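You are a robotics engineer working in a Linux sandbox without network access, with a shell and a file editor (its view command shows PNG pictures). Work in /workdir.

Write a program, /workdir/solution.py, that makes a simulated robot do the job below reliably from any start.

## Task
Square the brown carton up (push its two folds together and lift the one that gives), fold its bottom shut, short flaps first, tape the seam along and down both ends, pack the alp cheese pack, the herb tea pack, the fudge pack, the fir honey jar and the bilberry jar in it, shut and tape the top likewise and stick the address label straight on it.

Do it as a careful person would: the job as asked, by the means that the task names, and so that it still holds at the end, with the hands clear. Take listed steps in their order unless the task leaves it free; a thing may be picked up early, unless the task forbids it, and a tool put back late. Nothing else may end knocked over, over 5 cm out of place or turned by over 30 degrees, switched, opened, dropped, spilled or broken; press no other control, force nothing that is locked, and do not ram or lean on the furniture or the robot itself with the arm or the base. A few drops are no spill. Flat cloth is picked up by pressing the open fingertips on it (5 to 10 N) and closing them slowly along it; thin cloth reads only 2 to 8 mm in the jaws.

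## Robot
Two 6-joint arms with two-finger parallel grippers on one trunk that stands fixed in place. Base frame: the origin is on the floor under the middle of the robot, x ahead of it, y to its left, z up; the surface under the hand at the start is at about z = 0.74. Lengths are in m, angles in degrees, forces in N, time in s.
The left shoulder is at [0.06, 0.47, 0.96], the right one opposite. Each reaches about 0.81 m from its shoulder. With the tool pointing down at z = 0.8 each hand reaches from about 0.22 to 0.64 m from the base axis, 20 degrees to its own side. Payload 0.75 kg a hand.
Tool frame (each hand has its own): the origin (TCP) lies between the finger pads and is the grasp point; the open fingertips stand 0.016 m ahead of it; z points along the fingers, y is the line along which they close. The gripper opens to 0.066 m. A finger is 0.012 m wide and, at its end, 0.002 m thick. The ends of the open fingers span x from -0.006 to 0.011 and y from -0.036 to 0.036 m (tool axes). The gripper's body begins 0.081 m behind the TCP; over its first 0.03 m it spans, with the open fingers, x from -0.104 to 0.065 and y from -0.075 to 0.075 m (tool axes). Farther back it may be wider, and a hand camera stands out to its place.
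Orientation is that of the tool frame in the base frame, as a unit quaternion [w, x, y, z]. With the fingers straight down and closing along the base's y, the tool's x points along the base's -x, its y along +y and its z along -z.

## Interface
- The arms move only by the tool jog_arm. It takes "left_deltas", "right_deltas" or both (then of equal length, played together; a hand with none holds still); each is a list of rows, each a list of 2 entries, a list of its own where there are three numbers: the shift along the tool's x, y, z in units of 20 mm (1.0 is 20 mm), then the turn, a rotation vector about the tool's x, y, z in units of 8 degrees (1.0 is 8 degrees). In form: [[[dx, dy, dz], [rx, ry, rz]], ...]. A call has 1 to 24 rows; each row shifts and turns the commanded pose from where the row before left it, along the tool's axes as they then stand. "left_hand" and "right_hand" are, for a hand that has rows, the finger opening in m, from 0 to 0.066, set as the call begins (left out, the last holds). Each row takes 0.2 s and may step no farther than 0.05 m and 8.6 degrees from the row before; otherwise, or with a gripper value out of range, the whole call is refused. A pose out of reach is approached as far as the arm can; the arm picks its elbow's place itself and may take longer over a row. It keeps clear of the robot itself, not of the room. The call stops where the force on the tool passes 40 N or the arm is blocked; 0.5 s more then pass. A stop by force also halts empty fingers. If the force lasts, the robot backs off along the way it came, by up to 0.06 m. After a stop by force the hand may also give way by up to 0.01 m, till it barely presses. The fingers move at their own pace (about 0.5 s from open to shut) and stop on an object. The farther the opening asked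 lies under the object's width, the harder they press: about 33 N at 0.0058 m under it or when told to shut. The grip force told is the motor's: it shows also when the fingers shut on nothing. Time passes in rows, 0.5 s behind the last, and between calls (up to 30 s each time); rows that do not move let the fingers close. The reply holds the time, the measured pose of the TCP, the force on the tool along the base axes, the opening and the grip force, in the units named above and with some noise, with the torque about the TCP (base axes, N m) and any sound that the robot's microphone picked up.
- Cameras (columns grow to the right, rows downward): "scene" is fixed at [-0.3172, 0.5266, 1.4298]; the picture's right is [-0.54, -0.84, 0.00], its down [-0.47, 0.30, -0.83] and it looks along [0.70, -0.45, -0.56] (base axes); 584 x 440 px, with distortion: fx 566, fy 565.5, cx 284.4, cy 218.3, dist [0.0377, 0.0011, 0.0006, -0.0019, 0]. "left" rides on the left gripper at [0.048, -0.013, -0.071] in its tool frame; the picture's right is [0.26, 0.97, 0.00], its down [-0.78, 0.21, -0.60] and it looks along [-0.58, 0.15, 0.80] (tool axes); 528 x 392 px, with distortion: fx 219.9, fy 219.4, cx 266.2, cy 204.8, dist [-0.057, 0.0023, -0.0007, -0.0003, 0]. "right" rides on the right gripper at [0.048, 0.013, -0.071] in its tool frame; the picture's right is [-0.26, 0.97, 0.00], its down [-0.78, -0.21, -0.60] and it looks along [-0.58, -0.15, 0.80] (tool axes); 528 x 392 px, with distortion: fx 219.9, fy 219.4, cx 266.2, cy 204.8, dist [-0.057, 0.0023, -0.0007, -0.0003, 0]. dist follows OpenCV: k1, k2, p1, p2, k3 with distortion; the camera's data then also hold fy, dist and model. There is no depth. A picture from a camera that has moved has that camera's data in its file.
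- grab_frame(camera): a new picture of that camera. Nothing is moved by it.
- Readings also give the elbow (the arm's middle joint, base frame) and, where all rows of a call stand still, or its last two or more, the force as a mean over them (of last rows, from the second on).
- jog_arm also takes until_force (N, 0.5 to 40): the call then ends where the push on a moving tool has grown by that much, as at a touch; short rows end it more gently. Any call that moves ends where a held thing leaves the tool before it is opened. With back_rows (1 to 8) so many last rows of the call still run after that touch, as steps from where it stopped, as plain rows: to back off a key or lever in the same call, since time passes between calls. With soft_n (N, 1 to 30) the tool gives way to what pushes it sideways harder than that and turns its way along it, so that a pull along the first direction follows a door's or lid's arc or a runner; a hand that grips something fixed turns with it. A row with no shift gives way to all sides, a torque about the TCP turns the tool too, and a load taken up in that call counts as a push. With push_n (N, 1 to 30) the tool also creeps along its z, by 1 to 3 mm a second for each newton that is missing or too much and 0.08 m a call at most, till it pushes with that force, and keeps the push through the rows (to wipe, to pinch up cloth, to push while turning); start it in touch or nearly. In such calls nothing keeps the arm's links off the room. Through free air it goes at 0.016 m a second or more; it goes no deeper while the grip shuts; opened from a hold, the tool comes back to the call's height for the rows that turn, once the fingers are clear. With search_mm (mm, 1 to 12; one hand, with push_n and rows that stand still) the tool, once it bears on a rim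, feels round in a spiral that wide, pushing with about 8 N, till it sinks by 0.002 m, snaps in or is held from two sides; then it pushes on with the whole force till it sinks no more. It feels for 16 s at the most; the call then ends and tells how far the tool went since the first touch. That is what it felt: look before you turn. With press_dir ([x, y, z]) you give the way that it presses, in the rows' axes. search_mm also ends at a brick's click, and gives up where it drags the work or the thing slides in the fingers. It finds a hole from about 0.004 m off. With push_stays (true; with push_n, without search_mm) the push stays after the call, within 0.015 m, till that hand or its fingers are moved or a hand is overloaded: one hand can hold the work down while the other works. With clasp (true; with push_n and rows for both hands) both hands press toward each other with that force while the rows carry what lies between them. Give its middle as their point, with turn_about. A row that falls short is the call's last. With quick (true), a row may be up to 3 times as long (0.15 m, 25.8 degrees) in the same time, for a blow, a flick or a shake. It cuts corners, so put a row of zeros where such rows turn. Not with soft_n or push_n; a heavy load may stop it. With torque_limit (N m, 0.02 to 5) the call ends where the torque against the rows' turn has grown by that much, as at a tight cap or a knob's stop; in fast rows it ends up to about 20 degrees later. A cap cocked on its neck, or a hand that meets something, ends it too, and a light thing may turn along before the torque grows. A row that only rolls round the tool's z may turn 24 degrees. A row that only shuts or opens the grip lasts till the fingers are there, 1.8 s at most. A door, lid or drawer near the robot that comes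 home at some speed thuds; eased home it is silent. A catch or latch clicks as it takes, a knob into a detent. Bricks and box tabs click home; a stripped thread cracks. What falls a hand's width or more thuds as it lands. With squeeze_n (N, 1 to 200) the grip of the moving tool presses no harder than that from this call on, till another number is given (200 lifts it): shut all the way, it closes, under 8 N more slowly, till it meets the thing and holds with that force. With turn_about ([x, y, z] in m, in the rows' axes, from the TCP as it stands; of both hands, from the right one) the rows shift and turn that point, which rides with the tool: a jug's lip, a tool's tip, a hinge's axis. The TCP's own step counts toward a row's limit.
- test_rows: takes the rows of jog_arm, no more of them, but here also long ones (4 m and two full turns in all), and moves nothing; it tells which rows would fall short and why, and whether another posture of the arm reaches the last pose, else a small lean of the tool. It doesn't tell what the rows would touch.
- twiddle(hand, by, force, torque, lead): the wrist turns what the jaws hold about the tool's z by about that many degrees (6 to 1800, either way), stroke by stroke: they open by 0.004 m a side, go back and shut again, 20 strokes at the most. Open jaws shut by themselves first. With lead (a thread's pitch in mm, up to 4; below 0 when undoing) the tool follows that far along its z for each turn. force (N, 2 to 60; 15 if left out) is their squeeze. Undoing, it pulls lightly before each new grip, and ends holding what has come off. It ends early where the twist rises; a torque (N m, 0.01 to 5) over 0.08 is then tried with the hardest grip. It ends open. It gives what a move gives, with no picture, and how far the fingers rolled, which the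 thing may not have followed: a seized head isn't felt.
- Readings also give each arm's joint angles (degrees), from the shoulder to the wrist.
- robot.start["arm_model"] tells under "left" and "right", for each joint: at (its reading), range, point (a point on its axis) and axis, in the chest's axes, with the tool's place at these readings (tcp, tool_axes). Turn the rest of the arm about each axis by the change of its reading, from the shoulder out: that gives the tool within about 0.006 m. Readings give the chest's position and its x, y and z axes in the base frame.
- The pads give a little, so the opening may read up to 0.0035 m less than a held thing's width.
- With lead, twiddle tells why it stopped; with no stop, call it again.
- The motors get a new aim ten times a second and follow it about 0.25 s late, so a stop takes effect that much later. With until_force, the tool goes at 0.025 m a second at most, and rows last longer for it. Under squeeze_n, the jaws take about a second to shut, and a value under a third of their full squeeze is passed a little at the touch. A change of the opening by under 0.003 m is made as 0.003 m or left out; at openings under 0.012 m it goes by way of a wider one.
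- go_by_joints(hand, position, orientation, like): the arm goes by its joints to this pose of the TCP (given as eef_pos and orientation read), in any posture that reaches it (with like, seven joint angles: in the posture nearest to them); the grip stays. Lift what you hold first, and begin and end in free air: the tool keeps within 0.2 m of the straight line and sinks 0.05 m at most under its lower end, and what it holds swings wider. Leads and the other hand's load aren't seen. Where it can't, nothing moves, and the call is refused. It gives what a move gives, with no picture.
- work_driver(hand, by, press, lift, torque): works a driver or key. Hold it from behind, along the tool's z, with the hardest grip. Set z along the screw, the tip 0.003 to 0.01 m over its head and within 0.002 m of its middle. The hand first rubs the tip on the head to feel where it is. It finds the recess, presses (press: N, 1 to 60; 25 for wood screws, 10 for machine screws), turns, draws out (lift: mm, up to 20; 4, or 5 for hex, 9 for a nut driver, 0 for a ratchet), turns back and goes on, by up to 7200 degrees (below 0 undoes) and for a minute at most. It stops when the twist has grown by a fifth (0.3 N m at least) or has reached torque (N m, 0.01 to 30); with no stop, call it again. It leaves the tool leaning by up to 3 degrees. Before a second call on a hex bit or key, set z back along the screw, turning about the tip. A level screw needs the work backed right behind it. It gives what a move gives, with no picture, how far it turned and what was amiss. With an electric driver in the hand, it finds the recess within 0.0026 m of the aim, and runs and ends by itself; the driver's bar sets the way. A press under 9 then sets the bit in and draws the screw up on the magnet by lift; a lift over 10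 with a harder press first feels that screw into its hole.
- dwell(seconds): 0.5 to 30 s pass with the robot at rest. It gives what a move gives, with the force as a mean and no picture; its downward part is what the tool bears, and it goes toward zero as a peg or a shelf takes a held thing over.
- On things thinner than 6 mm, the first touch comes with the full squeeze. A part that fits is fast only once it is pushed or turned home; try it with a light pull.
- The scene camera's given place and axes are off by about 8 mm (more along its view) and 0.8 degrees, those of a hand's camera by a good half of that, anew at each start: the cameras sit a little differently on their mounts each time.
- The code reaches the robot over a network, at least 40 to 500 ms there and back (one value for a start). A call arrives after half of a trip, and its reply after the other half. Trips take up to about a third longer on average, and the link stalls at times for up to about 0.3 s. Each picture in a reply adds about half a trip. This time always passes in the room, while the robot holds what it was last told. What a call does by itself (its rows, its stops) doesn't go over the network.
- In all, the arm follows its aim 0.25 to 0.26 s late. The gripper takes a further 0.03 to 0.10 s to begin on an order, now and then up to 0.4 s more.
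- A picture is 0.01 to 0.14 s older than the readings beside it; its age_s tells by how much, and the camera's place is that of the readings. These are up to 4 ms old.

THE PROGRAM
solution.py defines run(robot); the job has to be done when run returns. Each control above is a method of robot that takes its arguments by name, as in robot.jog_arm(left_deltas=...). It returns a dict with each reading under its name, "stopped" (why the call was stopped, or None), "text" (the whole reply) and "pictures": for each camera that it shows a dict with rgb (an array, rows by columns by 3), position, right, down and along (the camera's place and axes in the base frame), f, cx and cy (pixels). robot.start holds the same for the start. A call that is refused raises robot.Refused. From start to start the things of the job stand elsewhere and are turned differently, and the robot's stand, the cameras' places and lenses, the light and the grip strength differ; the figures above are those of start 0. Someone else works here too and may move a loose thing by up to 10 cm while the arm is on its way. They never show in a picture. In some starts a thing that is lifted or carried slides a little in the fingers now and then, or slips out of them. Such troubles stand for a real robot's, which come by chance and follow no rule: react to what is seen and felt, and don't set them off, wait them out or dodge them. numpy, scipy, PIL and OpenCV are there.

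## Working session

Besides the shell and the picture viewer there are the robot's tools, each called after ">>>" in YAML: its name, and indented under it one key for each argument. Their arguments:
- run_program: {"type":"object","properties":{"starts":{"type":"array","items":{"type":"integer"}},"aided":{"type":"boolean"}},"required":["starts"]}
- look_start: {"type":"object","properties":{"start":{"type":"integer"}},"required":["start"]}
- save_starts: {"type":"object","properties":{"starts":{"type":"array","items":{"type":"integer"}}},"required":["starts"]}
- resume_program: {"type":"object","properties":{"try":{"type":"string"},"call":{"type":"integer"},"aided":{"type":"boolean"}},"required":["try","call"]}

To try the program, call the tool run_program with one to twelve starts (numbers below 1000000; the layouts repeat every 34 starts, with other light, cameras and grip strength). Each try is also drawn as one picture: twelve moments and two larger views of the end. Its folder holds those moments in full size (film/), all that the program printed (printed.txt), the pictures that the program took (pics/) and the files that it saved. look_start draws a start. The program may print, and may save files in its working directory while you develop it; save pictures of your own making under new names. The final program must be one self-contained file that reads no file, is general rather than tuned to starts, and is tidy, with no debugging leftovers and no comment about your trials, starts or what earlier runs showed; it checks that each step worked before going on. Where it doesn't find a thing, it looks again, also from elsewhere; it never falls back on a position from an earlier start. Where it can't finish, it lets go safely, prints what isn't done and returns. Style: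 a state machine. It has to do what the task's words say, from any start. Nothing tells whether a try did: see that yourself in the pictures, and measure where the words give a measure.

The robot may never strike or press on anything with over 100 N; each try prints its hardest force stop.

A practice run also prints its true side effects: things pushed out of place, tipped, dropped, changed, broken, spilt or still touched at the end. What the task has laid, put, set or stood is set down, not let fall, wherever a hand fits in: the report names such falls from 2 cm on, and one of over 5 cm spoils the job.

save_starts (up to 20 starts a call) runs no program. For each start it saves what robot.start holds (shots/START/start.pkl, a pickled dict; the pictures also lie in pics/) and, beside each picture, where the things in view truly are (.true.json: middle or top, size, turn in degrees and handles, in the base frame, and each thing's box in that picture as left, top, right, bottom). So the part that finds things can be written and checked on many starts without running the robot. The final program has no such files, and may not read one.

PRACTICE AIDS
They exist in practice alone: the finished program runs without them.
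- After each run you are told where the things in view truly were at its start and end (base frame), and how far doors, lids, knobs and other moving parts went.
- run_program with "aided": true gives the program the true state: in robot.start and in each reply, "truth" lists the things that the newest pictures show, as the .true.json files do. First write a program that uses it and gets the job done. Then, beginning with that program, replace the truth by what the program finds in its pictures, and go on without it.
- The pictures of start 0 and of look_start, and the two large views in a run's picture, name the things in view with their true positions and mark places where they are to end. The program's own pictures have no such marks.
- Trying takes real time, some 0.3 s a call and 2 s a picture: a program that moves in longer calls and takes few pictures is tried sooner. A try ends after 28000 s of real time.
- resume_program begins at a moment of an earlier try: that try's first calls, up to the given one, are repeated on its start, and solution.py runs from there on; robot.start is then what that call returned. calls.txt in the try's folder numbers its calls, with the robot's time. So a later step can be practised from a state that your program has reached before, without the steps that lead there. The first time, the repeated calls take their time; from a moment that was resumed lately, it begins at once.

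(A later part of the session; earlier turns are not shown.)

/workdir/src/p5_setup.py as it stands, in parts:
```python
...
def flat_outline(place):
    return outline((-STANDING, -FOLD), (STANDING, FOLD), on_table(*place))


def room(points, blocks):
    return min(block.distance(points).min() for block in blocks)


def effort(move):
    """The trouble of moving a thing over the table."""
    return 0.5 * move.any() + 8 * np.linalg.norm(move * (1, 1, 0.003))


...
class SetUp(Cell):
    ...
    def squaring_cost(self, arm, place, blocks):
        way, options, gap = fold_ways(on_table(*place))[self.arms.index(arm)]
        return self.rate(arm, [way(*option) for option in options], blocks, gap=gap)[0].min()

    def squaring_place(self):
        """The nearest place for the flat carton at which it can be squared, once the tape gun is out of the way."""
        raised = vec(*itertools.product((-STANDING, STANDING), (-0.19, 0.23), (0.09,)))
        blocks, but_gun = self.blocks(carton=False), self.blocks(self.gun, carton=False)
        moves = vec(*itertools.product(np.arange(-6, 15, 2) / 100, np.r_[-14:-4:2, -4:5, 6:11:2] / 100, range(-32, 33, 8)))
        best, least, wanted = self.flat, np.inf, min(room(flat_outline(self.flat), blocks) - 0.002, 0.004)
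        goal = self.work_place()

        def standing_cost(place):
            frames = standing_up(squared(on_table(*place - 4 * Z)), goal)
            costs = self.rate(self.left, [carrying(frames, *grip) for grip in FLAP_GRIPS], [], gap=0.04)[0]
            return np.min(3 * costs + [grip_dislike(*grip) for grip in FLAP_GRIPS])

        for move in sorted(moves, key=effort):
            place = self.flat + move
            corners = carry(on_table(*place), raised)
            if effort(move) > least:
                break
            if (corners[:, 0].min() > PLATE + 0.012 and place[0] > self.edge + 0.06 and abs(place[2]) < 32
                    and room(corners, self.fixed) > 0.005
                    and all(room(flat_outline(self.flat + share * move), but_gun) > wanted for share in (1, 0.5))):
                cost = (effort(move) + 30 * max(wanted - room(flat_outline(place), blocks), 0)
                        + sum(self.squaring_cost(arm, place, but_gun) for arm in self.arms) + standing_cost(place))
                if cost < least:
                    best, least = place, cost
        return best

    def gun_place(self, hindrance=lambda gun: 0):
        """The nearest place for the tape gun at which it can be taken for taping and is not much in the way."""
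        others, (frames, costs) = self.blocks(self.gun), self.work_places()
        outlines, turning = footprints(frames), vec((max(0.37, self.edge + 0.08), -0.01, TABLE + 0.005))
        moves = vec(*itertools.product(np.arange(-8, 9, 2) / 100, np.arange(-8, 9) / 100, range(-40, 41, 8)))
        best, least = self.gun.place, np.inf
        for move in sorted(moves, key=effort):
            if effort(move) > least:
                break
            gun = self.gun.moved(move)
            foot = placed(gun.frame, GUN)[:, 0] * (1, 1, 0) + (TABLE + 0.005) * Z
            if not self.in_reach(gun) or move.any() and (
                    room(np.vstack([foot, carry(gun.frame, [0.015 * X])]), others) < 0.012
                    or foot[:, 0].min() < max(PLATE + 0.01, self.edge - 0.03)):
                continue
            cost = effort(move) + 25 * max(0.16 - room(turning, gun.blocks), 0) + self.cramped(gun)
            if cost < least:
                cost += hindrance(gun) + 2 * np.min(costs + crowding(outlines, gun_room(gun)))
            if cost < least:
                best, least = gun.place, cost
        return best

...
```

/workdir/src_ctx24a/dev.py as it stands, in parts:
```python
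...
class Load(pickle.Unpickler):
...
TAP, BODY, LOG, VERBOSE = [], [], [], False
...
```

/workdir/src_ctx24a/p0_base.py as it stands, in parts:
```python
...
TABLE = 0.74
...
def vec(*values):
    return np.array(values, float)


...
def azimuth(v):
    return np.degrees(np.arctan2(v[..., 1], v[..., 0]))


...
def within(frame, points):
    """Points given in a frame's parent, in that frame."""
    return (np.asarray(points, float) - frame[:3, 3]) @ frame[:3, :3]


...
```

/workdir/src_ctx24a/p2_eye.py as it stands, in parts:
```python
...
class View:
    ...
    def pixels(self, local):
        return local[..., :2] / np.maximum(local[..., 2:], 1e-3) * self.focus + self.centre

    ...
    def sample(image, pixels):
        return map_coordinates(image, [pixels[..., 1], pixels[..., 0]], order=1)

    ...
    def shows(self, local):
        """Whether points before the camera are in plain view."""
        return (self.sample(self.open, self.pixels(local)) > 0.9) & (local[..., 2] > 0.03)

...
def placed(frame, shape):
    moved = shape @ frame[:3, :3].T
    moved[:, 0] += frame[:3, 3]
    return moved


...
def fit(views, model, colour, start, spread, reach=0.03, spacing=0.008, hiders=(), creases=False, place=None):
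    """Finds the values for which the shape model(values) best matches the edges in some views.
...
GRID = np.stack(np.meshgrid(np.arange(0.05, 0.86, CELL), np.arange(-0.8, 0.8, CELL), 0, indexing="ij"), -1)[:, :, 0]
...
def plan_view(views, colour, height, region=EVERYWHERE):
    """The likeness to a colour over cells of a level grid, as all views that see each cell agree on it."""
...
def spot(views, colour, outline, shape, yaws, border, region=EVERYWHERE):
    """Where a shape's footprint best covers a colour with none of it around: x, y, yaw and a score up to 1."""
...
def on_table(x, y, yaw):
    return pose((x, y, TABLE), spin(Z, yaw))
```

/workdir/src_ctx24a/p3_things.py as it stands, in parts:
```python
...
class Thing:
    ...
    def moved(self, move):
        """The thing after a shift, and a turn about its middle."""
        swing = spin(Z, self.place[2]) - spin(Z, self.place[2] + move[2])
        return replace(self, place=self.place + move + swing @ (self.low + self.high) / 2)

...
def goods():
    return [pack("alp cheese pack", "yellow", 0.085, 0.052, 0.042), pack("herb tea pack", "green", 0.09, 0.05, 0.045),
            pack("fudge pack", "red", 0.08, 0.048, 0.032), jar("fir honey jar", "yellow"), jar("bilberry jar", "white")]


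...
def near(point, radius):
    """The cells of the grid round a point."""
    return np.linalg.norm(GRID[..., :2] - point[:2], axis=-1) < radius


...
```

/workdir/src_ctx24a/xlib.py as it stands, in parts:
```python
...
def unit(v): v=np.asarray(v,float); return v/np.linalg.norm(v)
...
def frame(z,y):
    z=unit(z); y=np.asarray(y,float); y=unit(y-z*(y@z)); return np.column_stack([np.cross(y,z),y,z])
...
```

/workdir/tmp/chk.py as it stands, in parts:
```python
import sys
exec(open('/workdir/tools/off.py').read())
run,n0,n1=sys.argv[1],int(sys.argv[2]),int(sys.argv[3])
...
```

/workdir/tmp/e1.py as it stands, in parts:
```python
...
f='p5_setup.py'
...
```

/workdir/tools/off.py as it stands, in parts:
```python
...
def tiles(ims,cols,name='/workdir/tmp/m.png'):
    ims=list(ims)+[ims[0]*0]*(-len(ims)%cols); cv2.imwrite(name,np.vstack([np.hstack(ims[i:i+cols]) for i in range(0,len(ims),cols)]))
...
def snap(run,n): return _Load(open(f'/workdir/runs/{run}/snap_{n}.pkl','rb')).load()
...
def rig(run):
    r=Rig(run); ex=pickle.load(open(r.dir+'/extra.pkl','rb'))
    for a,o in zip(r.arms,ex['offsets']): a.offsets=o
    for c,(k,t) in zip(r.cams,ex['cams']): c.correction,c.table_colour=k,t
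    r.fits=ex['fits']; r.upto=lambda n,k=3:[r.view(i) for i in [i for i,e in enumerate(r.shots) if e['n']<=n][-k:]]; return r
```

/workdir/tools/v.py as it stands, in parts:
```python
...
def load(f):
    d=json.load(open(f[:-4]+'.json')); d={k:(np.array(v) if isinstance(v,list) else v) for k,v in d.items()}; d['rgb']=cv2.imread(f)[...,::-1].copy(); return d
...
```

```bash
cd /workdir && cat tools/off.py; cat > tmp/k1.py <<'E'
exec(open('/workdir/tools/off.py').read())
TAP[:]=[types.SimpleNamespace(n=0,fresh=[],truth={})]
c=Load(open('/workdir/runs/103_start182/snap_40.pkl','rb')).load(); BODY[:]=[c.body]
c.gun_home=c.gun.moved(np.zeros(3))
c.flat=vec(0.354,-0.057,7.72); c.gun.place=vec(0.508,-0.426,-0.613)
print([(t.name,t.place) for t in c.loose], c.edge, c.fixed[0].frame[:3,3], c.fixed[0].half, azimuth(c.fixed[0].frame[:3,0]))
import inspect
src=open('/workdir/src/p5_setup.py').read()
s=src[src.index('    def squaring_place'):src.index('    def gun_place')]
s=s.replace("                if cost < least:\n","                if cost<least+0.3: print(move,round(effort(move),2),round(30 * max(wanted - room(flat_outline(place), blocks), 0),2),[round(self.squaring_cost(arm, place, but_gun),2) for arm in self.arms],round(standing_cost(place),2),round(cost,2))\n                if cost < least:\n")
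import textwrap; exec(textwrap.dedent(s)); print(squaring_place(c))
E
python3 tmp/k1.py 2>&1 | tail -50
```

```text
"""offline access to a run's pictures"""
import sys,glob,json,pickle,time,os
exec(''.join(open(f).read() for f in sorted(glob.glob('/workdir/src/p[0-9]_*.py'))))
np.set_printoptions(precision=3,suppress=True,linewidth=220)
def rawpic(f):
    d=json.load(open(f[:-4]+'.json')); d['rgb']=cv2.imread(f)[...,::-1].copy(); return d
class Rig:
    def __init__(s,run):
        s.dir=f'/workdir/runs/{run}'; s.shots=pickle.load(open(s.dir+'/shots.pkl','rb'))
        files=sorted((f for f in glob.glob(s.dir+'/pics/*.png') if not os.path.basename(f).startswith('000_')),key=lambda f:int(os.path.basename(f).split('_')[0]))
        s.files=files[len(files)-len(s.shots):]
        s.arms=[Arm('left'),Arm('right')]; s.cams=[Camera('left',s.arms[0]),Camera('right',s.arms[1]),Camera('scene')]
        s.truth={t['name']:t for e in s.shots for t in e['truth'] or []}
    def view(s,k):
        e=s.shots[k]
        for a,q,l in zip(s.arms,e['read'],e['load']): a.read=q; a.load=l
        v=View([c for c in s.cams if c.name==e['cam']][0],rawpic(s.files[k]),s.arms,e['gap']); v.truth={t['name']:t for t in e['truth'] or []}; v.n=e['n']; return v
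def flat_true(T):
    c=T['brown carton']; a=c['yaw']+90; return np.r_[(vec(*c['centre'])-0.085*heading(a+90))[:2],a]
def draw(v,shapes,colour=None,col=(255,0,255)):
    im=v.rgb[...,::-1].copy()
    if colour: im=(im*(0.35+0.65*v.likeness(colour)[...,None])).astype(np.uint8)
    im[(v.open==0)&(np.indices(v.open.shape).sum(0)%4==0)]=(160,60,0)
    for sh in shapes:
        f,p,w=rim_marks(sh,0.006); loc=placed(np.linalg.inv(v.frame()),sh); P=np.einsum('nk,nkj->nj',p,loc[f]); u=v.pixels(P)
        ok=(P[:,2]>0.02)&(first_hit(loc,v.rays(u))>P[:,2]-0.006)
        for x,y in u[ok]:
            if 0<=x<im.shape[1]-1 and 0<=y<im.shape[0]-1: cv2.circle(im,(int(round(x*8)),int(round(y*8))),7,col,-1,cv2.LINE_AA,3)
    return im
def sheet(ims,cols,scale=0.6,name='/workdir/tmp/m.png'):
    w,h=int(528*scale),int(392*scale); ims=[cv2.resize(i,(w,h),interpolation=cv2.INTER_AREA) for i in ims]; ims+=[ims[0]*0]*(-len(ims)%cols)
    cv2.imwrite(name,np.vstack([np.hstack(ims[i:i+cols]) for i in range(0,len(ims),cols)]))
def survey(st):
    cal=pickle.load(open('/workdir/tmp/cal.pkl','rb'))[st]; r=Rig(f'044_start{st}')
    for a,o in zip(r.arms,cal[0]): a.offsets=o
    for c,(k,t) in zip(r.cams,cal[1]): c.correction,c.table_colour=k,t
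    r.V=[r.view(k) for k in range(len(r.shots))]; r.flat=cal[2]; r.fix=on_table(*cal[2])@np.linalg.inv(on_table(*flat_true(r.truth))); return r
def crop(v,shapes,centre,size=0.2,out=380,colour=None):
    loc=within(v.frame(),centre); u=v.pixels(loc); k=out/(2*size*v.focus[0]/np.linalg.norm(loc)); M=np.array([[k,0,out/2-k*u[0]],[0,k,out/2-k*u[1]]])
    im=v.rgb[...,::-1]
    if colour: im=(im*(0.35+0.65*v.likeness(colour)[...,None])).astype(np.uint8)
    im=cv2.warpAffine(np.ascontiguousarray(im),M,(out,out),flags=cv2.INTER_CUBIC)
    for sh in shapes:
        f,p,w=rim_marks(sh,size/35); L=placed(np.linalg.inv(v.frame()),sh); P=np.einsum('nk,nkj->nj',p,L[f]); q=v.pixels(P)
        ok=(P[:,2]>0.02)&(first_hit(L,v.rays(q))>P[:,2]-0.004)
        for x,y in np.clip(q[ok]*k+M[:,2],-99,9999): cv2.circle(im,(int(x*8),int(y*8)),7,(255,255,0),-1,cv2.LINE_AA,3)
    return im
def tiles(ims,cols,name='/workdir/tmp/m.png'):
    ims=list(ims)+[ims[0]*0]*(-len(ims)%cols); cv2.imwrite(name,np.vstack([np.hstack(ims[i:i+cols]) for i in range(0,len(ims),cols)]))
def nearest(V,p,n):
    def cost(v):
        loc=within(v.frame(),p); return np.linalg.norm(loc)/v.focus[0]*220+9*(v.sample(v.open,v.pixels(loc)[None])[0]<.9 or loc[2]<0)+0.2*np.linalg.norm(loc[:2])/np.linalg.norm(loc)
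    return sorted(V,key=cost)[:n]
import types
def fake(st,cls):
    sys.path.insert(0,'/workdir/tools'); import layouts as LY
    L=pickle.load(open('/workdir/tmp/lay.pkl','rb'))[st]; T={**L['T'],**LY.layout(st)}; c=cls(types.SimpleNamespace(start=pickle.load(open(f'/workdir/shots/{st}/start.pkl','rb'))))
    o,_,_,a=LY.carton(T); c.flat=np.r_[o,a]; c.loose=[]; c.missing=[]
    for g in c.goods+[c.gun,c.label]:
        t=T.get(g.name if g is not c.gun else 'red tape gun')
        if not t: c.missing.append(g.name); continue
        F=on_table(*t['centre'][:2],t['yaw']+90*(g is c.label))
        if g is c.gun: F=F@pose((0.141,-0.051,0))
        g.place=np.r_[F[:2,3],wrap(azimuth(F[:3,0]))]; c.loose.append(g)
    foot=T['leaflet']['centre'][0]-0.115 if 'leaflet' in T else 0.66
    c.edge=foot-0.42; c.fixed=[Block.spanning((0,-0.36,-0.1),(0.2,0.36,0.31),pose((foot-0.01,0,TABLE),spin(Y,22)))]
    if L['leaflet'] is not None: c.edge=L['edge']; c.fixed[0].frame=L['leaflet']
    M=pickle.load(open('/workdir/tmp/lay2.pkl','rb'))[st]
    if L['leaflet'] is None:
        if 'leaflet' not in T:
            foot=max(M['leaflet'][0,3]-0.12,max(g.place[0] for g in c.goods)+0.07,c.flat[0]+0.24); c.fixed=[Block.spanning((0,-0.36,-0.1),(0.2,0.36,0.31),pose((foot-0.01,0,TABLE),spin(Y,22)))]
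        c.edge=M['edge']
    if c.gun.place is None and M['gun'] is not None: c.gun.place=M['gun']; c.loose.append(c.gun)
    if c.gun.place is None: c.gun.place=c.flat+(0.18,-0.34,0); c.gun.place[2]=0; c.loose.append(c.gun)
    c.gun_home=None
    for a in c.arms: a.aim=RESTING.copy()
    return c
class _Load(pickle.Unpickler):
    def persistent_load(s,name): return None if name=='tap' else globals()[name]
def snap(run,n): return _Load(open(f'/workdir/runs/{run}/snap_{n}.pkl','rb')).load()
def say(*a): print(' '.join(' '.join(map(str,a)).split()).replace('[ ','[').replace('. ',' ').replace('.]',']'))
def rig(run):
    r=Rig(run); ex=pickle.load(open(r.dir+'/extra.pkl','rb'))
    for a,o in zip(r.arms,ex['offsets']): a.offsets=o
    for c,(k,t) in zip(r.cams,ex['cams']): c.correction,c.table_colour=k,t
    r.fits=ex['fits']; r.upto=lambda n,k=3:[r.view(i) for i in [i for i,e in enumerate(r.shots) if e['n']<=n][-k:]]; return r
Traceback (most recent call last):
  File "/workdir/tmp/k1.py", line 2, in <module>
    TAP[:]=[types.SimpleNamespace(n=0,fresh=[],truth={})]
    ^^^
NameError: name 'TAP' is not defined. Did you mean: 'TOP'?
```

```bash
cd /workdir && sed -i '2d' tmp/k1.py && sed -i "s#^c=Load.*#c=snap('103_start182',40)#" tmp/k1.py && python3 tmp/k1.py 2>&1 | tail -60; for r in runs/*_start{12,46,80,114,148}; do echo $r; grep -m3 -E "\] flat" $r/printed.txt 2>/dev/null | tr '\n' ' '; echo; done 2>/dev/null | tail -12
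```

```text
[('bilberry jar', array([ 0.443,  0.367, -0.   ])), ('fir honey jar', array([ 0.478,  0.237, -0.   ])), ('fudge pack', array([ 0.431,  0.495, -9.271])), ('herb tea pack', array([  0.381,   0.247, -91.573])), ('alp cheese pack', array([ 0.29 ,  0.395, 41.815])), ('tape gun', array([ 0.508, -0.426, -0.613])), ('address label', array([ 0.438, -0.548, 32.862]))] 0.2049999999999999 [0.697 0.    0.8  ] [0.1   0.36  0.205] 0.0
[0.02 0.   0.  ] 0.66 0 [np.float64(0.07), np.float64(0.0)] 2.09 2.83
[ 0.02 -0.01  0.  ] 0.68 0 [np.float64(0.02), np.float64(0.0)] 2.09 2.8
[0.02 0.01 0.  ] 0.68 0 [np.float64(0.11), np.float64(0.0)] 2.09 2.88
[ 0.  0. -8.] 0.69 0 [np.float64(0.18), np.float64(0.0)] 2.06 2.93
[ 0.   -0.01 -8.  ] 0.71 0 [np.float64(0.14), np.float64(0.0)] 2.07 2.92
[ 0.02 -0.02  0.  ] 0.73 0 [np.float64(0.0), np.float64(0.0)] 2.09 2.82
[0.02 0.02 0.  ] 0.73 0 [np.float64(0.19), np.float64(0.0)] 2.09 3.01
[ 0.   -0.02 -8.  ] 0.75 0 [np.float64(0.18), np.float64(0.0)] 2.08 3.01
[ 0.02 -0.03  0.  ] 0.79 0 [np.float64(0.0), np.float64(0.0)] 2.09 2.89
[0.02 0.03 0.  ] 0.79 0 [np.float64(0.17), np.float64(0.0)] 2.09 3.05
[ 0.02 -0.04  0.  ] 0.86 0.02 [np.float64(0.01), np.float64(0.0)] 2.09 2.98
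[0.02 0.04 0.  ] 0.86 0 [np.float64(0.11), np.float64(0.0)] 2.09 3.06
[ 0.06 -0.08 -8.  ] 1.32 0.27 [np.float64(0.09), np.float64(0.0)] 1.03 2.71
[ 0.06 -0.1  -8.  ] 1.45 0.27 [np.float64(0.0), np.float64(0.0)] 0.92 2.65
[ 0.06 -0.12 -8.  ] 1.59 0.27 [np.float64(0.0), np.float64(0.0)] 0.86 2.72
[ 0.06 -0.14 -8.  ] 1.73 0.27 [np.float64(0.0), np.float64(0.0)] 0.79 2.8
[ 0.414 -0.157 -0.28 ]
runs/077_start12
[45 83s] flat [0.353 -0.056 7.828] 0.88 [74 124s] flat [0.371 -0.065 7.5 ] 0.91 
runs/*_start46

runs/*_start80

runs/095_start114

runs/*_start148
```

```bash
cd /workdir && sed -n 150,282p src/p3_things.py; grep -n "alp cheese" runs/103_start180/printed.txt | head -5; ls runs/103_start180/pics/*.png | sed 's#.*/##' | awk -F_ '$1>=425 && $1<=470' | tr '\n' ' '; cat tmp/tl.py
```

```text
    parts: tuple = ()       # smaller cuboids that fit it better
    squeeze: float = 15.0   # how hard it may be gripped
    place: np.ndarray = None
    slipped: bool = False   # whether it has fallen from a hand, and may have come to rest in any way
    toppled: bool = False

    @property
    def is_jar(self):
        return len(self.yaws) == 1

    def frame_at(self, place):
        return on_table(*place) @ (TOPPLED if self.toppled else np.eye(4))

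    @property
    def frame(self):
        return self.frame_at(self.place)

    @property
    def block(self):
        return Block.spanning(self.low, self.high, self.frame)

    @property
    def blocks(self):
        return [Block.spanning(low, high, self.frame) for low, high in self.parts] or [self.block]

    def moved(self, move):
        """The thing after a shift, and a turn about its middle."""
        swing = spin(Z, self.place[2]) - spin(Z, self.place[2] + move[2])
        return replace(self, place=self.place + move + swing @ (self.low + self.high) / 2)

    def find(self, views, region, hiders=(), least=0.55):
        """Looks for the thing over some cells of the grid and keeps its place. Tells whether it showed well enough."""
        best = least
        for outline in dict.fromkeys((self.outline, self.colour)):
            cells = region
            for _ in range(3):
                *guess, score = spot(views, self.colour, outline, self.face, self.yaws, 0.015, cells)
                if score < 0.15:
                    break
                result = fit(views, lambda values: placed(on_table(*values), self.shape), self.outline, guess,
                             (0.015, 0.015, 1e-3 if self.is_jar else 15), 0.012, 0.005, hiders, creases=True)
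                if result.support + score / 2 > best:
                    best, self.place = result.support + score / 2, result.values
                if best > 1.02:
                    return True
                cells = cells & ~near(vec(*guess), 0.04)
        return best > least

    def find_toppled(self, views, region, hiders):
        """Tells whether a jar shows on its side, and keeps its place then. The lid's rim has its colour, the neck has not."""
        def tint(frame, height):
            points = carry(frame, [0.025 * heading(angle) + height * Z for angle in range(135, 226, 9)])
            like, clear = np.concatenate([view.seen(self.colour, points) for view in views], 1)
            return like @ clear / (clear.sum() + 3)

        centre = spot(views, "anything", "anything", disc(0, 0, 0.035, 0.027), [0], 0.015, region)[:2]
        best, self.toppled = 0.88, False
        for yaw in range(0, 360, 30):
            result = fit(views, lambda values: placed(on_table(*values) @ TOPPLED, self.shape), "anything", (*centre, yaw),
                         (0.015, 0.015, 15), 0.012, 0.005, hiders, creases=True)
            frame = on_table(*result.values) @ TOPPLED
            score = result.support + tint(frame, 0.0445) - tint(frame, 0.034)
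            if score > best:
                best, self.place, self.toppled = score, result.values, True
        say('toppled', self.toppled, round(best, 2), self.place)
        return self.toppled


def pack(name, colour, length, width, height):
    low, high = vec(-length / 2, -width / 2, 0), vec(length / 2, width / 2, height)
    return Thing(name, colour, plate(low, high), cuboid(low, high), low, high, range(-90, 90, 10), squeeze=5.5)


def jar(name, colour):
    return Thing(name, colour, disc(0, 0, 0.049, 0.025), np.concatenate([cylinder(0.0255, 0.004, 0.049), disc(0, 0, 0.004, 0.0255)]),
                 vec(-0.026, -0.026, 0), vec(0.026, 0.026, 0.049), range(1))


def goods():
    return [pack("alp cheese pack", "yellow", 0.085, 0.052, 0.042), pack("herb tea pack", "green", 0.09, 0.05, 0.045),
            pack("fudge pack", "red", 0.08, 0.048, 0.032), jar("fir honey jar", "yellow"), jar("bilberry jar", "white")]


# The tape gun's frame has its origin on the side plate at the nose, z along the roller and x from the handle to the nose.
ROLL, ROLLER, ROLLER_RADIUS = vec(-0.112, 0.061, 0), vec(-0.006, 0.001, 0.029), 0.012
GUN = np.concatenate([
    cuboid((-0.294, 0.0235, 0.012), (-0.165, 0.0445, 0.046)),
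    placed(pose(ROLL), cylinder(0.0545, 0.004, 0.054)), placed(pose(ROLL), disc(0, 0, 0.004, 0.0545)),
    placed(pose(ROLLER), cylinder(ROLLER_RADIUS, -0.026, 0.027)), disc(*ROLLER[:2], 0.002, ROLLER_RADIUS),
    [((-0.06, 0.075, 0.005), (0.043, -0.08, 0), (0, 0, 0.048)),                 # the tape on its way to the roller
     ((-0.186, 0.075, 0.002), (0.106, 0, 0), (0, -0.058, 0)),                   # the side plate
     ((-0.003, 0.01, 0.002), (-0.077, 0.065, 0), (-0.1, 0, 0)),
     ((-0.186, 0.017, 0.002), (0.18, -0.02, 0), (0, 0.013, 0))]])
GUN_PARTS = (((-0.296, 0.022, 0), (-0.165, 0.047, 0.047)), ((-0.167, 0.01, 0), (-0.057, 0.095, 0.058)),
             ((-0.146, 0.005, 0), (-0.078, 0.116, 0.058)), ((-0.08, -0.015, 0), (0.015, 0.045, 0.058)))


def tape_gun():
    face = np.concatenate([plate((-0.294, 0.023), (-0.165, 0.045, 0.05)), disc(*ROLL[:2], 0.05, 0.048)])
    return Thing("tape gun", "red", face, GUN, vec(-0.296, -0.015, 0), vec(0.015, 0.117, 0.058), range(-60, 61, 4),
                 parts=GUN_PARTS)


# The label's frame has x along the label, from its free end toward the feeder's back.
FEEDER = 0.075
LABEL = plate((-0.057, -0.038), (0.057, 0.038, 0))


def address_label():
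    face = placed(pose(FEEDER * Z), LABEL)
    return Thing("address label", "white", face, face, vec(-0.035, -0.062, 0), vec(0.087, 0.062, FEEDER),
                 range(-60, 61, 6), "white")


def near(point, radius):
    """The cells of the grid round a point."""
    return np.linalg.norm(GRID[..., :2] - point[:2], axis=-1) < radius


def table_edge(views):
    """How far ahead the table begins."""
    table = plan_view(views, "table", TABLE)[:, np.abs(GRID[0, :, 1]) < 0.55] > 0.5
    return np.percentile(GRID[np.argmax(table[:, table.any(0)], 0), 0, 0], 25)


def leaflet_block(views, beyond):
    """The room that the leaflet takes up at the back of the table, found from the largest patch of white there."""
    white = np.uint8((plan_view(views, "white", TABLE + 0.005) > 0.5) & (GRID[..., 0] > beyond) & (np.abs(GRID[..., 1]) < 0.45))
    patches = cv2.connectedComponents(white)[1]
    largest = np.bincount(patches[white > 0], minlength=1).argmax()
    cells = GRID[cv2.morphologyEx(white * (patches == largest), cv2.MORPH_OPEN, np.ones((1, 17))) > 0]
    foot = cells[:, 0].min() if len(cells) else GRID[-1, 0, 0]
    return Block.spanning((0, -0.36, -0.1), (0.2, 0.36, 0.31), pose((foot - 0.01, 0, TABLE), spin(Y, 22)))
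139:[424 689s] thing alp cheese pack False ([0.343, 0.214, 0.761], -106.0)
140:[427 691s] thing alp cheese pack False ([0.343, 0.214, 0.761], -106.0)
141:[430 694s] thing alp cheese pack [0.42 0.637 -0.406] ([0.343, 0.214, 0.761], -106.0)
142:[433 698s] thing alp cheese pack False ([0.343, 0.214, 0.761], -106.0)
143:[433 698s] alp cheese pack (0, 24, 0)
425_right.png 426_scene.png 434_left.png 435_right.png 436_scene.png 446_left.png 447_right.png 448_scene.png 450_left.png 451_scene.png 453_left.png 454_scene.png 456_left.png 457_scene.png 459_left.png 460_scene.png 462_left.png 463_right.png 464_scene.png 470_left.png import sys,cv2,numpy as np,glob
run=sys.argv[1]; cols=int(sys.argv[2]); sc=float(sys.argv[3]); ims=[]
for n in sys.argv[4:]:
    f=glob.glob(f'/workdir/runs/{run}/pics/{int(n):03d}_*.png')[0]
    im=cv2.resize(cv2.imread(f),(int(528*sc),int(392*sc)),interpolation=cv2.INTER_AREA); cv2.putText(im,n,(4,16),0,0.55,(0,255,255),2); ims.append(im)
ims+=[ims[0]*0]*(-len(ims)%cols)
cv2.imwrite('/workdir/tmp/m.png',np.vstack([np.hstack(ims[i:i+cols]) for i in range(0,len(ims),cols)]))
```

```bash
cd /workdir && cat src/p2_eye.py
```

```text
# ---------------------------------------------------------------- seeing

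# Colours as ranges of log(R/G), log(B/G) and log(G), each measured from the colour of the table.
COLOURS = {
    "table": ((-0.1, -0.1, -1.5), (0.11, 0.1, 0.8)),
    "card": ((0.3, -2.5, -1.6), (1.25, 0.05, 1.2)),
    "yellow": ((0.12, -3, -1.2), (0.6, -0.3, 1.5)),
    "red": ((0.52, -0.16, -2), (3, 0.5, 1)),
    "green": ((-1, -1, -1.5), (0.1, -0.08, 1)),
    "white": ((0.1, 0, 0.08), (0.42, 0.45, 2)),
}


class Camera:
    def __init__(self, name, arm=None):
        self.name, self.arm = name, arm
        self.correction = np.zeros(6)       # how it sits off its given place: a shift and a rotation vector
        self.table_colour = np.zeros(3)


def nudge(error):
    return pose(error[:3], rotation(error[3:]))


class View:
    """An undistorted picture, where it was taken from, and which parts of it the arms hide."""

    def __init__(self, camera, picture, arms, gaps):
        self.camera = camera
        self.focus = vec(picture["f"], picture.get("fy", picture["f"]))
        self.centre = vec(picture["cx"], picture["cy"])
        matrix = np.eye(3)
        matrix[[0, 1], [0, 1]], matrix[:2, 2] = self.focus, self.centre
        self.rgb = cv2.undistort(np.ascontiguousarray(picture["rgb"]), matrix, vec(*picture.get("dist", [0] * 5)))
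        self.mount = pose(picture["position"], Rotation.from_matrix(
            np.column_stack([picture["right"], picture["down"], picture["along"]])).as_matrix())
        if camera.arm:
            self.read = camera.arm.read
            self.mount = np.linalg.inv(camera.arm.tool(self.read)) @ self.mount
        hidden = cv2.dilate((self.rgb.max(2) == 0).astype(np.uint8), np.ones((3, 3)))
        for arm, gap in zip(arms, gaps):
            self.blank_out(hidden, arm, gap)
        self.open = (hidden == 0).astype(np.float32)
        self.brightness = np.log(self.rgb.sum(2) + 30.0).astype(np.float32)
        self.roughness = cv2.morphologyEx(cv2.GaussianBlur(self.brightness, (0, 0), 0.8), cv2.MORPH_GRADIENT, np.ones((3, 3)))
        self.maps = {}

    def blank_out(self, hidden, arm, gap):
        if arm is self.camera.arm:
            for side in (-1, 1):
                outline = [(a * width, side * (gap / 2 + y), z) for z, width, thick in FINGER_OUTLINE
                           for a in (-1, 1) for y in (-0.003, thick)]
                local = within(self.mount, outline)
                local[:, 2] = np.maximum(local[:, 2], 0.004)
                cv2.fillConvexPoly(hidden, cv2.convexHull(self.pixels(local).astype(np.int32)), 1)
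            return
        centres, radii = arm.balls(arm.read + arm.offsets, gap, NO_LOAD)
        for point, radius in zip(within(self.frame(), centres[0]), radii + 0.012):
            if point[2] > 0.03:
                size = self.focus[0] * radius * np.linalg.norm(point) / point[2] ** 2
                cv2.circle(hidden, self.pixels(point).astype(int).tolist(), int(min(size, 300)), 1, -1)

    def frame(self, offsets=None, correction=None):
        camera = self.camera
        placed = self.mount @ nudge(camera.correction if correction is None else correction)
        if camera.arm:
            return camera.arm.tool(self.read + (camera.arm.offsets if offsets is None else offsets)) @ placed
        return placed

    def pixels(self, local):
        return local[..., :2] / np.maximum(local[..., 2:], 1e-3) * self.focus + self.centre

    def rays(self, pixels):
        return np.column_stack([(pixels - self.centre) / self.focus, np.ones(len(pixels))])

    @staticmethod
    def sample(image, pixels):
        return map_coordinates(image, [pixels[..., 1], pixels[..., 0]], order=1)

    def tones(self):
        logs = np.log(cv2.GaussianBlur(self.rgb.astype(np.float32), (0, 0), 0.7) + 4)
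        red, green, blue = np.moveaxis(logs, 2, 0)
        return np.dstack([red - green, blue - green, green]) - self.camera.table_colour.astype(np.float32)

    def likeness(self, colour):
        """How well each pixel fits a named colour, from 0 to 1."""
        if colour == "anything" and colour not in self.maps:
            self.maps[colour] = cv2.morphologyEx(1 - self.likeness("table"), cv2.MORPH_CLOSE, np.ones((5, 5)))
        if colour not in self.maps:
            low, high = np.array(COLOURS[colour], np.float32)
            tones = self.tones()
            burnt_out = 0.22 * np.clip((self.rgb[..., [0, 2, 1]] - np.float32(243)) / 8, 0, 1)     # may truly be brighter
            inside = np.minimum(tones + burnt_out - low, high - tones) / np.array([0.12, 0.12, 0.3], np.float32)
            self.maps[colour] = np.clip(inside.min(2) + 0.5, 0, 1)
        return self.maps[colour]

    def shows(self, local):
        """Whether points before the camera are in plain view."""
        return (self.sample(self.open, self.pixels(local)) > 0.9) & (local[..., 2] > 0.03)

    def seen(self, colour, points):
        """The likeness at points in the room, and whether each of them is in plain view."""
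        local = within(self.frame(), points)
        return self.sample(self.likeness(colour), self.pixels(local)), self.shows(local)


FINGER_OUTLINE = [(0.019, 0.011, 0.005), (-0.04, 0.032, 0.028), (-0.058, 0.034, 0.03)]


def balance(camera, views):
    """Learns the colour of the table in a camera's pictures, against which all other colours are judged."""
    camera.table_colour = np.zeros(3)
    tones = np.concatenate([view.tones()[view.open > 0][::7] for view in views if view.camera is camera])
    camera.table_colour = np.median(tones[(tones[:, 0] + tones[:, 1] < -0.24) & (tones[:, 2] > 3.7)], 0)


# A shape is an array of parallelograms, each given by a corner and the two sides that leave it.

def placed(frame, shape):
    moved = shape @ frame[:3, :3].T
    moved[:, 0] += frame[:3, 3]
    return moved


def plate(low, high):
    """A level rectangle at the height of high."""
    return np.array([[(low[0], low[1], high[2]), (high[0] - low[0], 0, 0), (0, high[1] - low[1], 0)]], float)


def cuboid(low, high):
    low, sides = vec(*low), np.diag(vec(*high) - low)
    return np.array([(low + far * sides[k], sides[k - 1], sides[k - 2]) for k in range(3) for far in (0, 1)])


def disc(x, y, z, radius):
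    rim = np.array([(x, y, z) + radius * 1.013 * heading(a) for a in np.arange(17) * 22.5])
    return np.array([(rim[k], rim[k + 1] - rim[k], rim[k + 9] - rim[k]) for k in range(8)])


def cylinder(radius, low, high):
    rim = np.array([radius * 1.013 * heading(a) + low * Z for a in np.arange(17) * 22.5])
    return np.concatenate([disc(0, 0, high, radius), [(a, b - a, (high - low) * Z) for a, b in zip(rim, rim[1:])]])


def first_hit(shape, rays):
    """The depth at which each ray from the origin first meets a shape."""
    corner, a, b = shape[:, 0], shape[:, 1], shape[:, 2]
    normal = np.cross(a, b)
    scale = (normal * normal).sum(1, keepdims=True)
    depth = (corner * normal).sum(1) / (rays @ normal.T + 1e-15)
    hit = depth > 0
    for dual in np.cross(b, normal) / scale, np.cross(normal, a) / scale:
        hit &= np.abs(depth * (rays @ dual.T) - (corner * dual).sum(1) - 0.5) <= 0.5
    return np.where(hit, depth, np.inf).min(1)


def rim_marks(shape, spacing):
    """Marks along the sides of all faces: the face, and the weights of its corner and sides for place and way."""
    faces, places, ways = [], [], []
    for face, sides in enumerate(np.linalg.norm(shape[:, 1:], axis=2)):
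        for k, far in itertools.product((0, 1), (0, 1)):
            count = int(sides[k] / spacing) + 1
            weights = np.ones((count, 3))
            weights[:, 1 + k], weights[:, 2 - k] = (np.arange(count) + 0.5) / count, far
            faces += [face] * count
            places.append(weights)
            ways += [np.eye(3)[1 + k]] * count
    return np.array(faces), np.vstack(places), np.array(ways)


def edges_in_sight(view, frame, shape, marks, hiders=(), creases=False):
    """The marks on a shape's outline (and creases): their numbers, their places before the camera, their
    outward normals in the picture, and which of them are on the outline."""
    faces, places, ways = marks
    shape = placed(np.linalg.inv(frame), shape)
    local = np.einsum("nk,nkj->nj", places, shape[faces])
    pixels = view.pixels(local)
    way = view.pixels(local + 0.001 * unit(np.einsum("nk,nkj->nj", ways, shape[faces]))) - pixels
    index = np.flatnonzero((local[:, 2] > 0.04)
                           & (np.linalg.norm(way, axis=1) > 0.0003 * view.focus[0] / np.abs(local[:, 2])))
    depth, pixels, normals = local[index, 2], pixels[index], unit(way[index])[:, ::-1] * (1, -1)
    ahead, behind = (np.isfinite(first_hit(shape, view.rays(pixels + k * normals))) for k in (0.7, -0.7))
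    normals[ahead] *= -1
    outline = ahead != behind
    keep = outline & np.isinf(first_hit(shape, view.rays(pixels + 3.5 * normals)))
    if creases:
        keep |= ahead & behind & (first_hit(shape, view.rays(pixels)) > depth - 0.008)
    if len(hiders):
        nearer = [first_hit(placed(np.linalg.inv(frame), hiders), view.rays(pixels + k * normals)) for k in (-3, 3)]
        keep &= np.minimum(*nearer) > depth
    return index[keep], local[index[keep]], normals[keep], outline[keep]


def outline_score(views, colour, shape, shifts):
    """For each of several shifts of a shape, how well the colour lies inside its outline and not outside."""
    score = 0
    for view in views:
        frame = view.frame()
        _, local, normals, _ = edges_in_sight(view, frame, shape, rim_marks(shape, 0.025))
        points, outward = carry(frame, local) + shifts[:, None], normals @ frame[:3, :2].T
        (inner, inner_clear), (outer, outer_clear) = (view.seen(colour, points + k * outward) for k in (-0.012, 0.012))
        score = score + ((1.3 * inner - outer - 0.3) * inner_clear * outer_clear).sum(1)
    return score


def face_score(view, shape, face):
    """How well a picture bears out a face of a shape: edges along its free sides speak for it, edges within it against."""
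    frame, marks = view.frame(), rim_marks(shape, 0.006)
    marks = [part[(marks[0] == face) & (marks[1][:, 2] > 0.3)] for part in marks]
    _, local, normals, _ = edges_in_sight(view, frame, shape, marks, creases=True)
    lines = view.pixels(local)[:, None] + np.arange(-3, 4)[:, None] * normals[:, None]
    levels = view.sample(view.brightness, lines)[(view.sample(view.open, lines) > 0.9).all(1)]
    sides = np.abs(levels[:, 2:] - levels[:, :-2]).max(1, initial=0)
    shape = placed(np.linalg.inv(frame), shape)
    local = vec(*itertools.product([1], np.linspace(0.05, 0.95, 12), np.linspace(0.25, 0.9, 5))) @ shape[face]
    pixels = view.pixels(local)
    shown = view.shows(local) & (first_hit(shape, view.rays(pixels)) > local[:, 2] - 0.008)
    inside = view.sample(view.roughness, pixels[shown])
    return np.minimum(sides / 0.2, 1).sum() - 0.55 * len(sides) - 0.35 * np.minimum(inside / 0.2, 1).sum()


def find_edges(view, frame, shape, marks, colour, reach, hiders, creases):
    """Pairs the marks in view with edges in a picture.

    Returns their numbers, their normals, how far out each one's edge lies, the trust in that, and which are outline.
    """
    index, local, normals, outline = edges_in_sight(view, frame, shape, marks, hiders, creases)
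    keep = view.sample(view.open, view.pixels(local)) > 0.9
    index, depth, pixels, normals, outline = (a[keep] for a in (index, local[:, 2], view.pixels(local), normals, outline))
    if not len(index):
        return index, normals, np.zeros(0), np.zeros(0), outline
    span = int(np.clip(reach * view.focus[0] / np.median(depth), 3, 45))
    steps = np.arange(-span - 3, span + 4)
    lines = pixels[:, None] + steps[:, None] * normals[:, None]
    like, clear = view.sample(view.likeness(colour), lines), view.sample(view.open, lines) > 0.9
    rgb = np.stack([view.sample(view.rgb[..., k].astype(np.float32), lines) for k in range(3)], -1) + 10
    slope = np.linalg.norm(rgb[:, 2:] - rgb[:, :-2], axis=2) / np.linalg.norm(rgb[:, 1:-1], axis=2)
    inner, outer = (like[:, :-6] + like[:, 1:-5]) / 2, (like[:, 5:-1] + like[:, 6:]) / 2
    strength = np.minimum(slope[:, 2:-2] / 0.15, 1)
    trust = np.maximum(outline[:, None] * (inner - outer) * np.sqrt(strength), creases * 0.6 * strength * inner * outer)
    trust *= clear[:, :-6] & clear[:, 6:] & (slope[:, 2:-2] >= np.maximum(slope[:, 1:-3], slope[:, 3:-1]))
    best = np.argmax(trust * (1 - 0.5 * (steps[3:-3] / span) ** 2) * (1 + slope[:, 2:-2]), 1)
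    rows = np.arange(len(index))
    before, peak, after = (slope[rows, best + k] for k in (1, 2, 3))
    offsets = steps[best + 3] + np.clip(0.5 * (after - before) / (2 * peak - before - after + 1e-6), -0.5, 0.5)
    return index, normals, offsets, np.where(trust[rows, best] > 0.25, trust[rows, best], 0), outline


@dataclass
class Fit:
    values: np.ndarray
    spread: np.ndarray      # the standard deviation of each value
    support: float          # the share of the outline in view that lies on an edge
    marks: int              # how many marks of the outline are in view


SLACK = vec(0.002, 0.002, 0.002, 0.35, 0.35, 0.35)


def fit(views, model, colour, start, spread, reach=0.03, spacing=0.008, hiders=(), creases=False, place=None):
    """Finds the values for which the shape model(values) best matches the edges in some views.

    start and spread are what is known beforehand, and reach is how far off the shape may be at first.
    place(view, values) gives the cameras' poses where those are sought too. Each view may also slip a little.
    """
    values, spread = vec(*start), vec(*spread)
    slips = np.zeros((len(views), 6))
    marks = faces, places, _ = rim_marks(model(values), spacing)
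    for span in np.r_[np.geomspace(reach, 0.003, 3 + int(reach / 0.008)), 0.003]:
        trials = values + np.vstack([np.zeros(len(values)), np.diag(spread * 0.01)])
        shapes = np.array([model(trial) for trial in trials])
        stiffness, pull = np.eye(len(values)), (start - values) / spread
        found, outline_marks, updates = 0, 0, []
        for view, slip in zip(views, slips):
            frames = np.array([place(view, trial) for trial in trials] if place else [view.frame()]) @ nudge(slip)
            index, normals, offsets, trust, outline = find_edges(view, frames[0], shapes[0], marks, colour, span,
                                                                 hiders, creases and span < 0.012)
            points = np.einsum("nk,tnkj->tnj", places[index], shapes[:, faces[index]])
            local = (points - frames[:, None, :3, 3]) @ frames[:, :3, :3]
            local = np.concatenate([local, [within(nudge(step), local[0]) for step in np.diag(SLACK * 0.01)]])
            pixels = view.pixels(local)
            slopes = ((pixels[1:] - pixels[0]) * normals).sum(2) / 0.01
            tolerance = np.maximum(0.4 * span * view.focus[0] / local[0, :, 2], 0.8)
            weights = trust / (1 + (offsets / tolerance) ** 2) ** 2 / (2 * tolerance ** 2)
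            normal, right = (slopes * weights) @ slopes.T, (slopes * weights) @ offsets
            own = np.linalg.inv(normal[-6:, -6:] + np.eye(6))
            coupling, own_pull = normal[:-6, -6:], right[-6:] - slip / SLACK
            stiffness += normal[:-6, :-6] - coupling @ own @ coupling.T
            pull += right[:-6] - coupling @ own @ own_pull
            updates.append((own, coupling, own_pull))
            found += (outline & (trust > 0) & (np.abs(offsets) < 2)).sum()
            outline_marks += outline.sum()
        step = np.linalg.solve(stiffness, pull)
        values = values + step * spread
        slips += [own @ (own_pull - step @ coupling) * SLACK for own, coupling, own_pull in updates]
    return Fit(values, np.sqrt(np.diag(np.linalg.inv(stiffness))) * spread, found / (outline_marks + 10), outline_marks)


CELL = 0.005
GRID = np.stack(np.meshgrid(np.arange(0.05, 0.86, CELL), np.arange(-0.8, 0.8, CELL), 0, indexing="ij"), -1)[:, :, 0]
EVERYWHERE = np.ones(GRID.shape[:2], bool)


def plan_view(views, colour, height, region=EVERYWHERE):
    """The likeness to a colour over cells of a level grid, as all views that see each cell agree on it."""
    points = GRID[region] + height * Z
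    total, count = 0, 0
    for view in views:
        like, clear = view.seen(colour, points)
        weight = clear * unit(points - view.frame()[:3, 3])[:, 2] ** 4
        total, count = total + weight * like, count + weight
    plan = np.zeros(region.shape, np.float32)
    plan[region] = total / (count + 0.02)
    return plan


def spot(views, colour, outline, shape, yaws, border, region=EVERYWHERE):
    """Where a shape's footprint best covers a colour with none of it around: x, y, yaw and a score up to 1."""
    corners = shape[:, None, 0] + vec((0, 0), (1, 0), (1, 1), (0, 1)) @ shape[:, 1:]
    size = int((np.linalg.norm(corners[..., :2], axis=-1).max() + border) / CELL) + 1
    cells = cv2.dilate(np.uint8(region), np.ones((2 * size + 1,) * 2)) > 0
    tinted, solid = (plan_view(views, name, TABLE + shape[:, 0, 2].max(), cells) for name in (colour, outline))
    like = np.minimum(cv2.dilate(tinted, np.ones((5, 5))), solid)
    best = np.zeros(4)
    for yaw in yaws:
        inside = np.zeros((2 * size + 1,) * 2, np.uint8)
        for face in (corners @ spin(Z, yaw).T)[..., 1::-1] / CELL + size:
            cv2.fillConvexPoly(inside, np.round(face).astype(np.int32), 1)
        around = cv2.dilate(inside, np.ones((3, 3)), iterations=int(border / CELL)) - inside
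        kernel = (inside / inside.sum() - around / around.sum()).astype(np.float32)
        score = cv2.filter2D(like, -1, kernel, borderType=cv2.BORDER_CONSTANT) * region
        cell = np.unravel_index(score.argmax(), score.shape)
        if score[cell] > best[3]:
            best = vec(*GRID[cell][:2], yaw, score[cell])
    return best


def on_table(x, y, yaw):
    return pose((x, y, TABLE), spin(Z, yaw))
```

```bash
cd /workdir && python3 tmp/tl.py 103_start180 3 0.8 450 451 453 456 459 462
```

```text
(no output)
```

View /workdir/tmp/m.png

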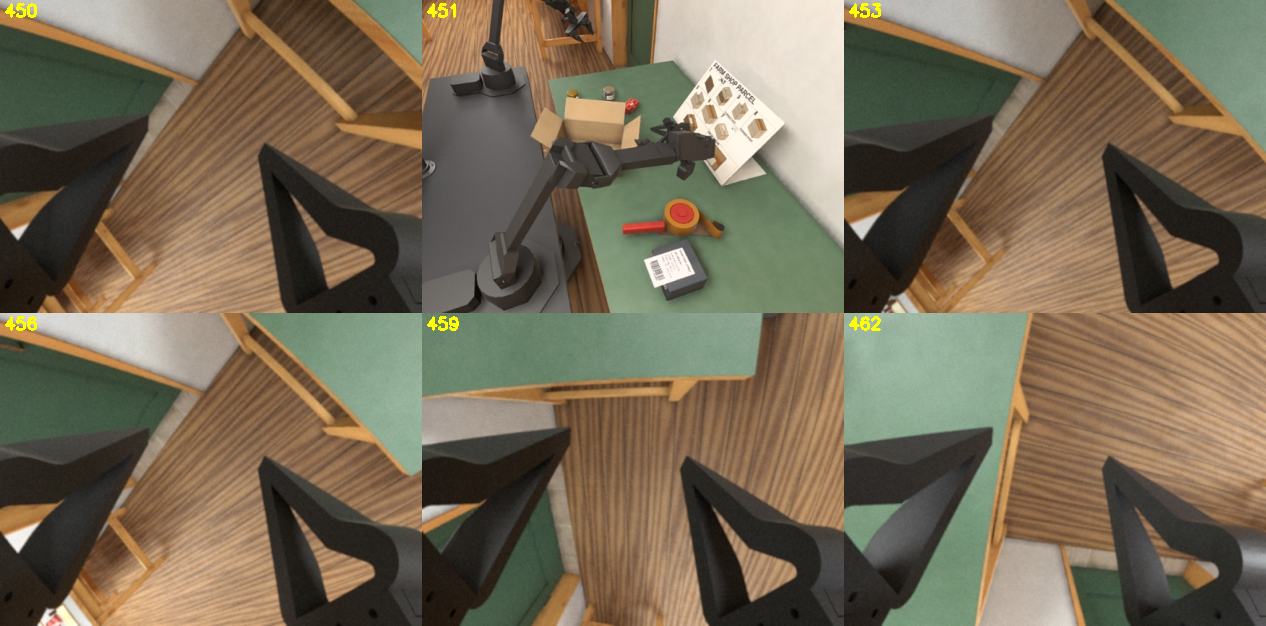

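```bash
cd /workdir && ls runs/103_start180/*.pkl | tr '\n' ' '; head -12 runs/103_start180/printed.txt | cut -c1-200; cat > tmp/k2.py <<'E'
exec(open('/workdir/tools/off.py').read())
run='103_start180'
n=min(int(f.split('_')[-1][:-4]) for f in glob.glob(f'/workdir/runs/{run}/snap_*.pkl') if 'snap_0.' not in f)
c=snap(run,n); print([(t.name,t.place) for t in c.loose],c.edge,c.flat,c.fixed[0].frame[:3,3])
r=rig(run); V=r.upto(n,99); print(len(V),[k.table_colour for k in r.cams])
ims=[]
for col in 'table','yellow','anything':
    p=plan_view(V,col,TABLE+(0.042 if col!='table' else 0)); ims.append(cv2.resize(np.uint8(255*p[::-1,::-1]),None,fx=2,fy=2))
rgb=0;cnt=0
for v in V:
    loc=within(v.frame(),GRID+(TABLE+0.042)*Z); w=v.shows(loc)*unit(GRID+(TABLE+0.042)*Z-v.frame()[:3,3])[...,2]**4
    rgb=rgb+w[...,None]*np.stack([v.sample(v.rgb[...,k],v.pixels(loc)) for k in (2,1,0)],-1); cnt=cnt+w
ims=[cv2.cvtColor(i,cv2.COLOR_GRAY2BGR) for i in ims]+[cv2.resize(np.uint8(rgb/(cnt[...,None]+1e-3))[::-1,::-1],None,fx=2,fy=2)]
tiles(ims,2)
t=c.goods[0]
for cells in near(vec(0.343,0.199),0.04),near(t.place,0.04):
  for outline in 'anything','yellow':
    *guess,score=spot(V,t.colour,outline,t.face,t.yaws,0.015,cells)
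    res=fit(V,lambda values: placed(on_table(*values), t.shape), t.outline, guess,(0.015,0.015,15),0.012,0.005,(),creases=True)
    print(outline,np.round(guess,3),round(score,2),res.values,round(res.support,2),res.marks)
E
python3 tmp/k2.py
```

```text
runs/103_start180/extra.pkl runs/103_start180/log.pkl runs/103_start180/shots.pkl runs/103_start180/snap_0.pkl runs/103_start180/snap_142.pkl runs/103_start180/snap_146.pkl runs/103_start180/snap_166.pkl runs/103_start180/snap_202.pkl runs/103_start180/snap_222.pkl runs/103_start180/snap_241.pkl runs/103_start180/snap_253.pkl runs/103_start180/snap_325.pkl runs/103_start180/snap_334.pkl runs/103_start180/snap_344.pkl runs/103_start180/snap_369.pkl runs/103_start180/snap_394.pkl runs/103_start180/snap_40.pkl runs/103_start180/snap_421.pkl runs/103_start180/snap_441.pkl runs/103_start180/snap_468.pkl runs/103_start180/snap_498.pkl runs/103_start180/snap_518.pkl runs/103_start180/snap_540.pkl runs/103_start180/snap_542.pkl runs/103_start180/snap_75.pkl runs/103_start180/snap_90.pkl runs/103_start180/snap_97.pkl [0 0s] survey
[40 54s] gather
[40 54s] make_room
[43 77s] thing tape gun [0.638 -0.437 4.766] ([0.482, -0.393, 0.769], 5.0)
[47 81s] flat [0.475 -0.105 -0.329] 0.93
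[51 98s] confirm tape gun [-0 0] 0.81 407
[59 111s] thing tape gun [0.643 -0.484 -11.516] ([0.503, -0.399, 0.769], -11.0)
[63 116s] confirm carton [-0.001 -0 ] 0.92 169
[75 130s] flat [0.455 -0.106 6.776] 0.94
[75 130s] square
[75 130s] dict_values([(-0.025, 35, 0, 180), (-0.018, -15, 0, 0, 15)])
[79 134s] confirm carton [0 0.002] 0.88 224
[('bilberry jar', array([0.54 , 0.347, 0.   ])), ('fir honey jar', array([ 0.369,  0.369, -0.   ])), ('fudge pack', array([ 0.609,  0.228, 35.598])), ('herb tea pack', array([ 0.484,  0.186, 84.323])), ('alp cheese pack', array([ 0.605,  0.762, 81.382])), ('tape gun', array([ 0.641, -0.437,  4.647])), ('address label', array([ 0.448, -0.556, -0.03 ]))] 0.27999999999999986 [ 0.476 -0.107 -0.26 ] [0.897 0.    0.8  ]
26 [array([-0.199, -0.197,  4.988], dtype=float32), array([-0.19 , -0.233,  4.868], dtype=float32), array([-0.164, -0.255,  4.927], dtype=float32)]
anything [  0.34    0.165 -20.   ] 0.27 [  0.338   0.169 -17.748] 0.21 3054
yellow [  0.34   0.17 -20.  ] 0.26 [  0.339   0.179 -17.71 ] 0.3 2980
anything [ 0.605  0.76  80.   ] 0.35 [ 0.605  0.763 81.276] 0.6 822
yellow [ 0.605  0.77  50.   ] 0.18 [ 0.607  0.772 49.988] 0.42 720
```

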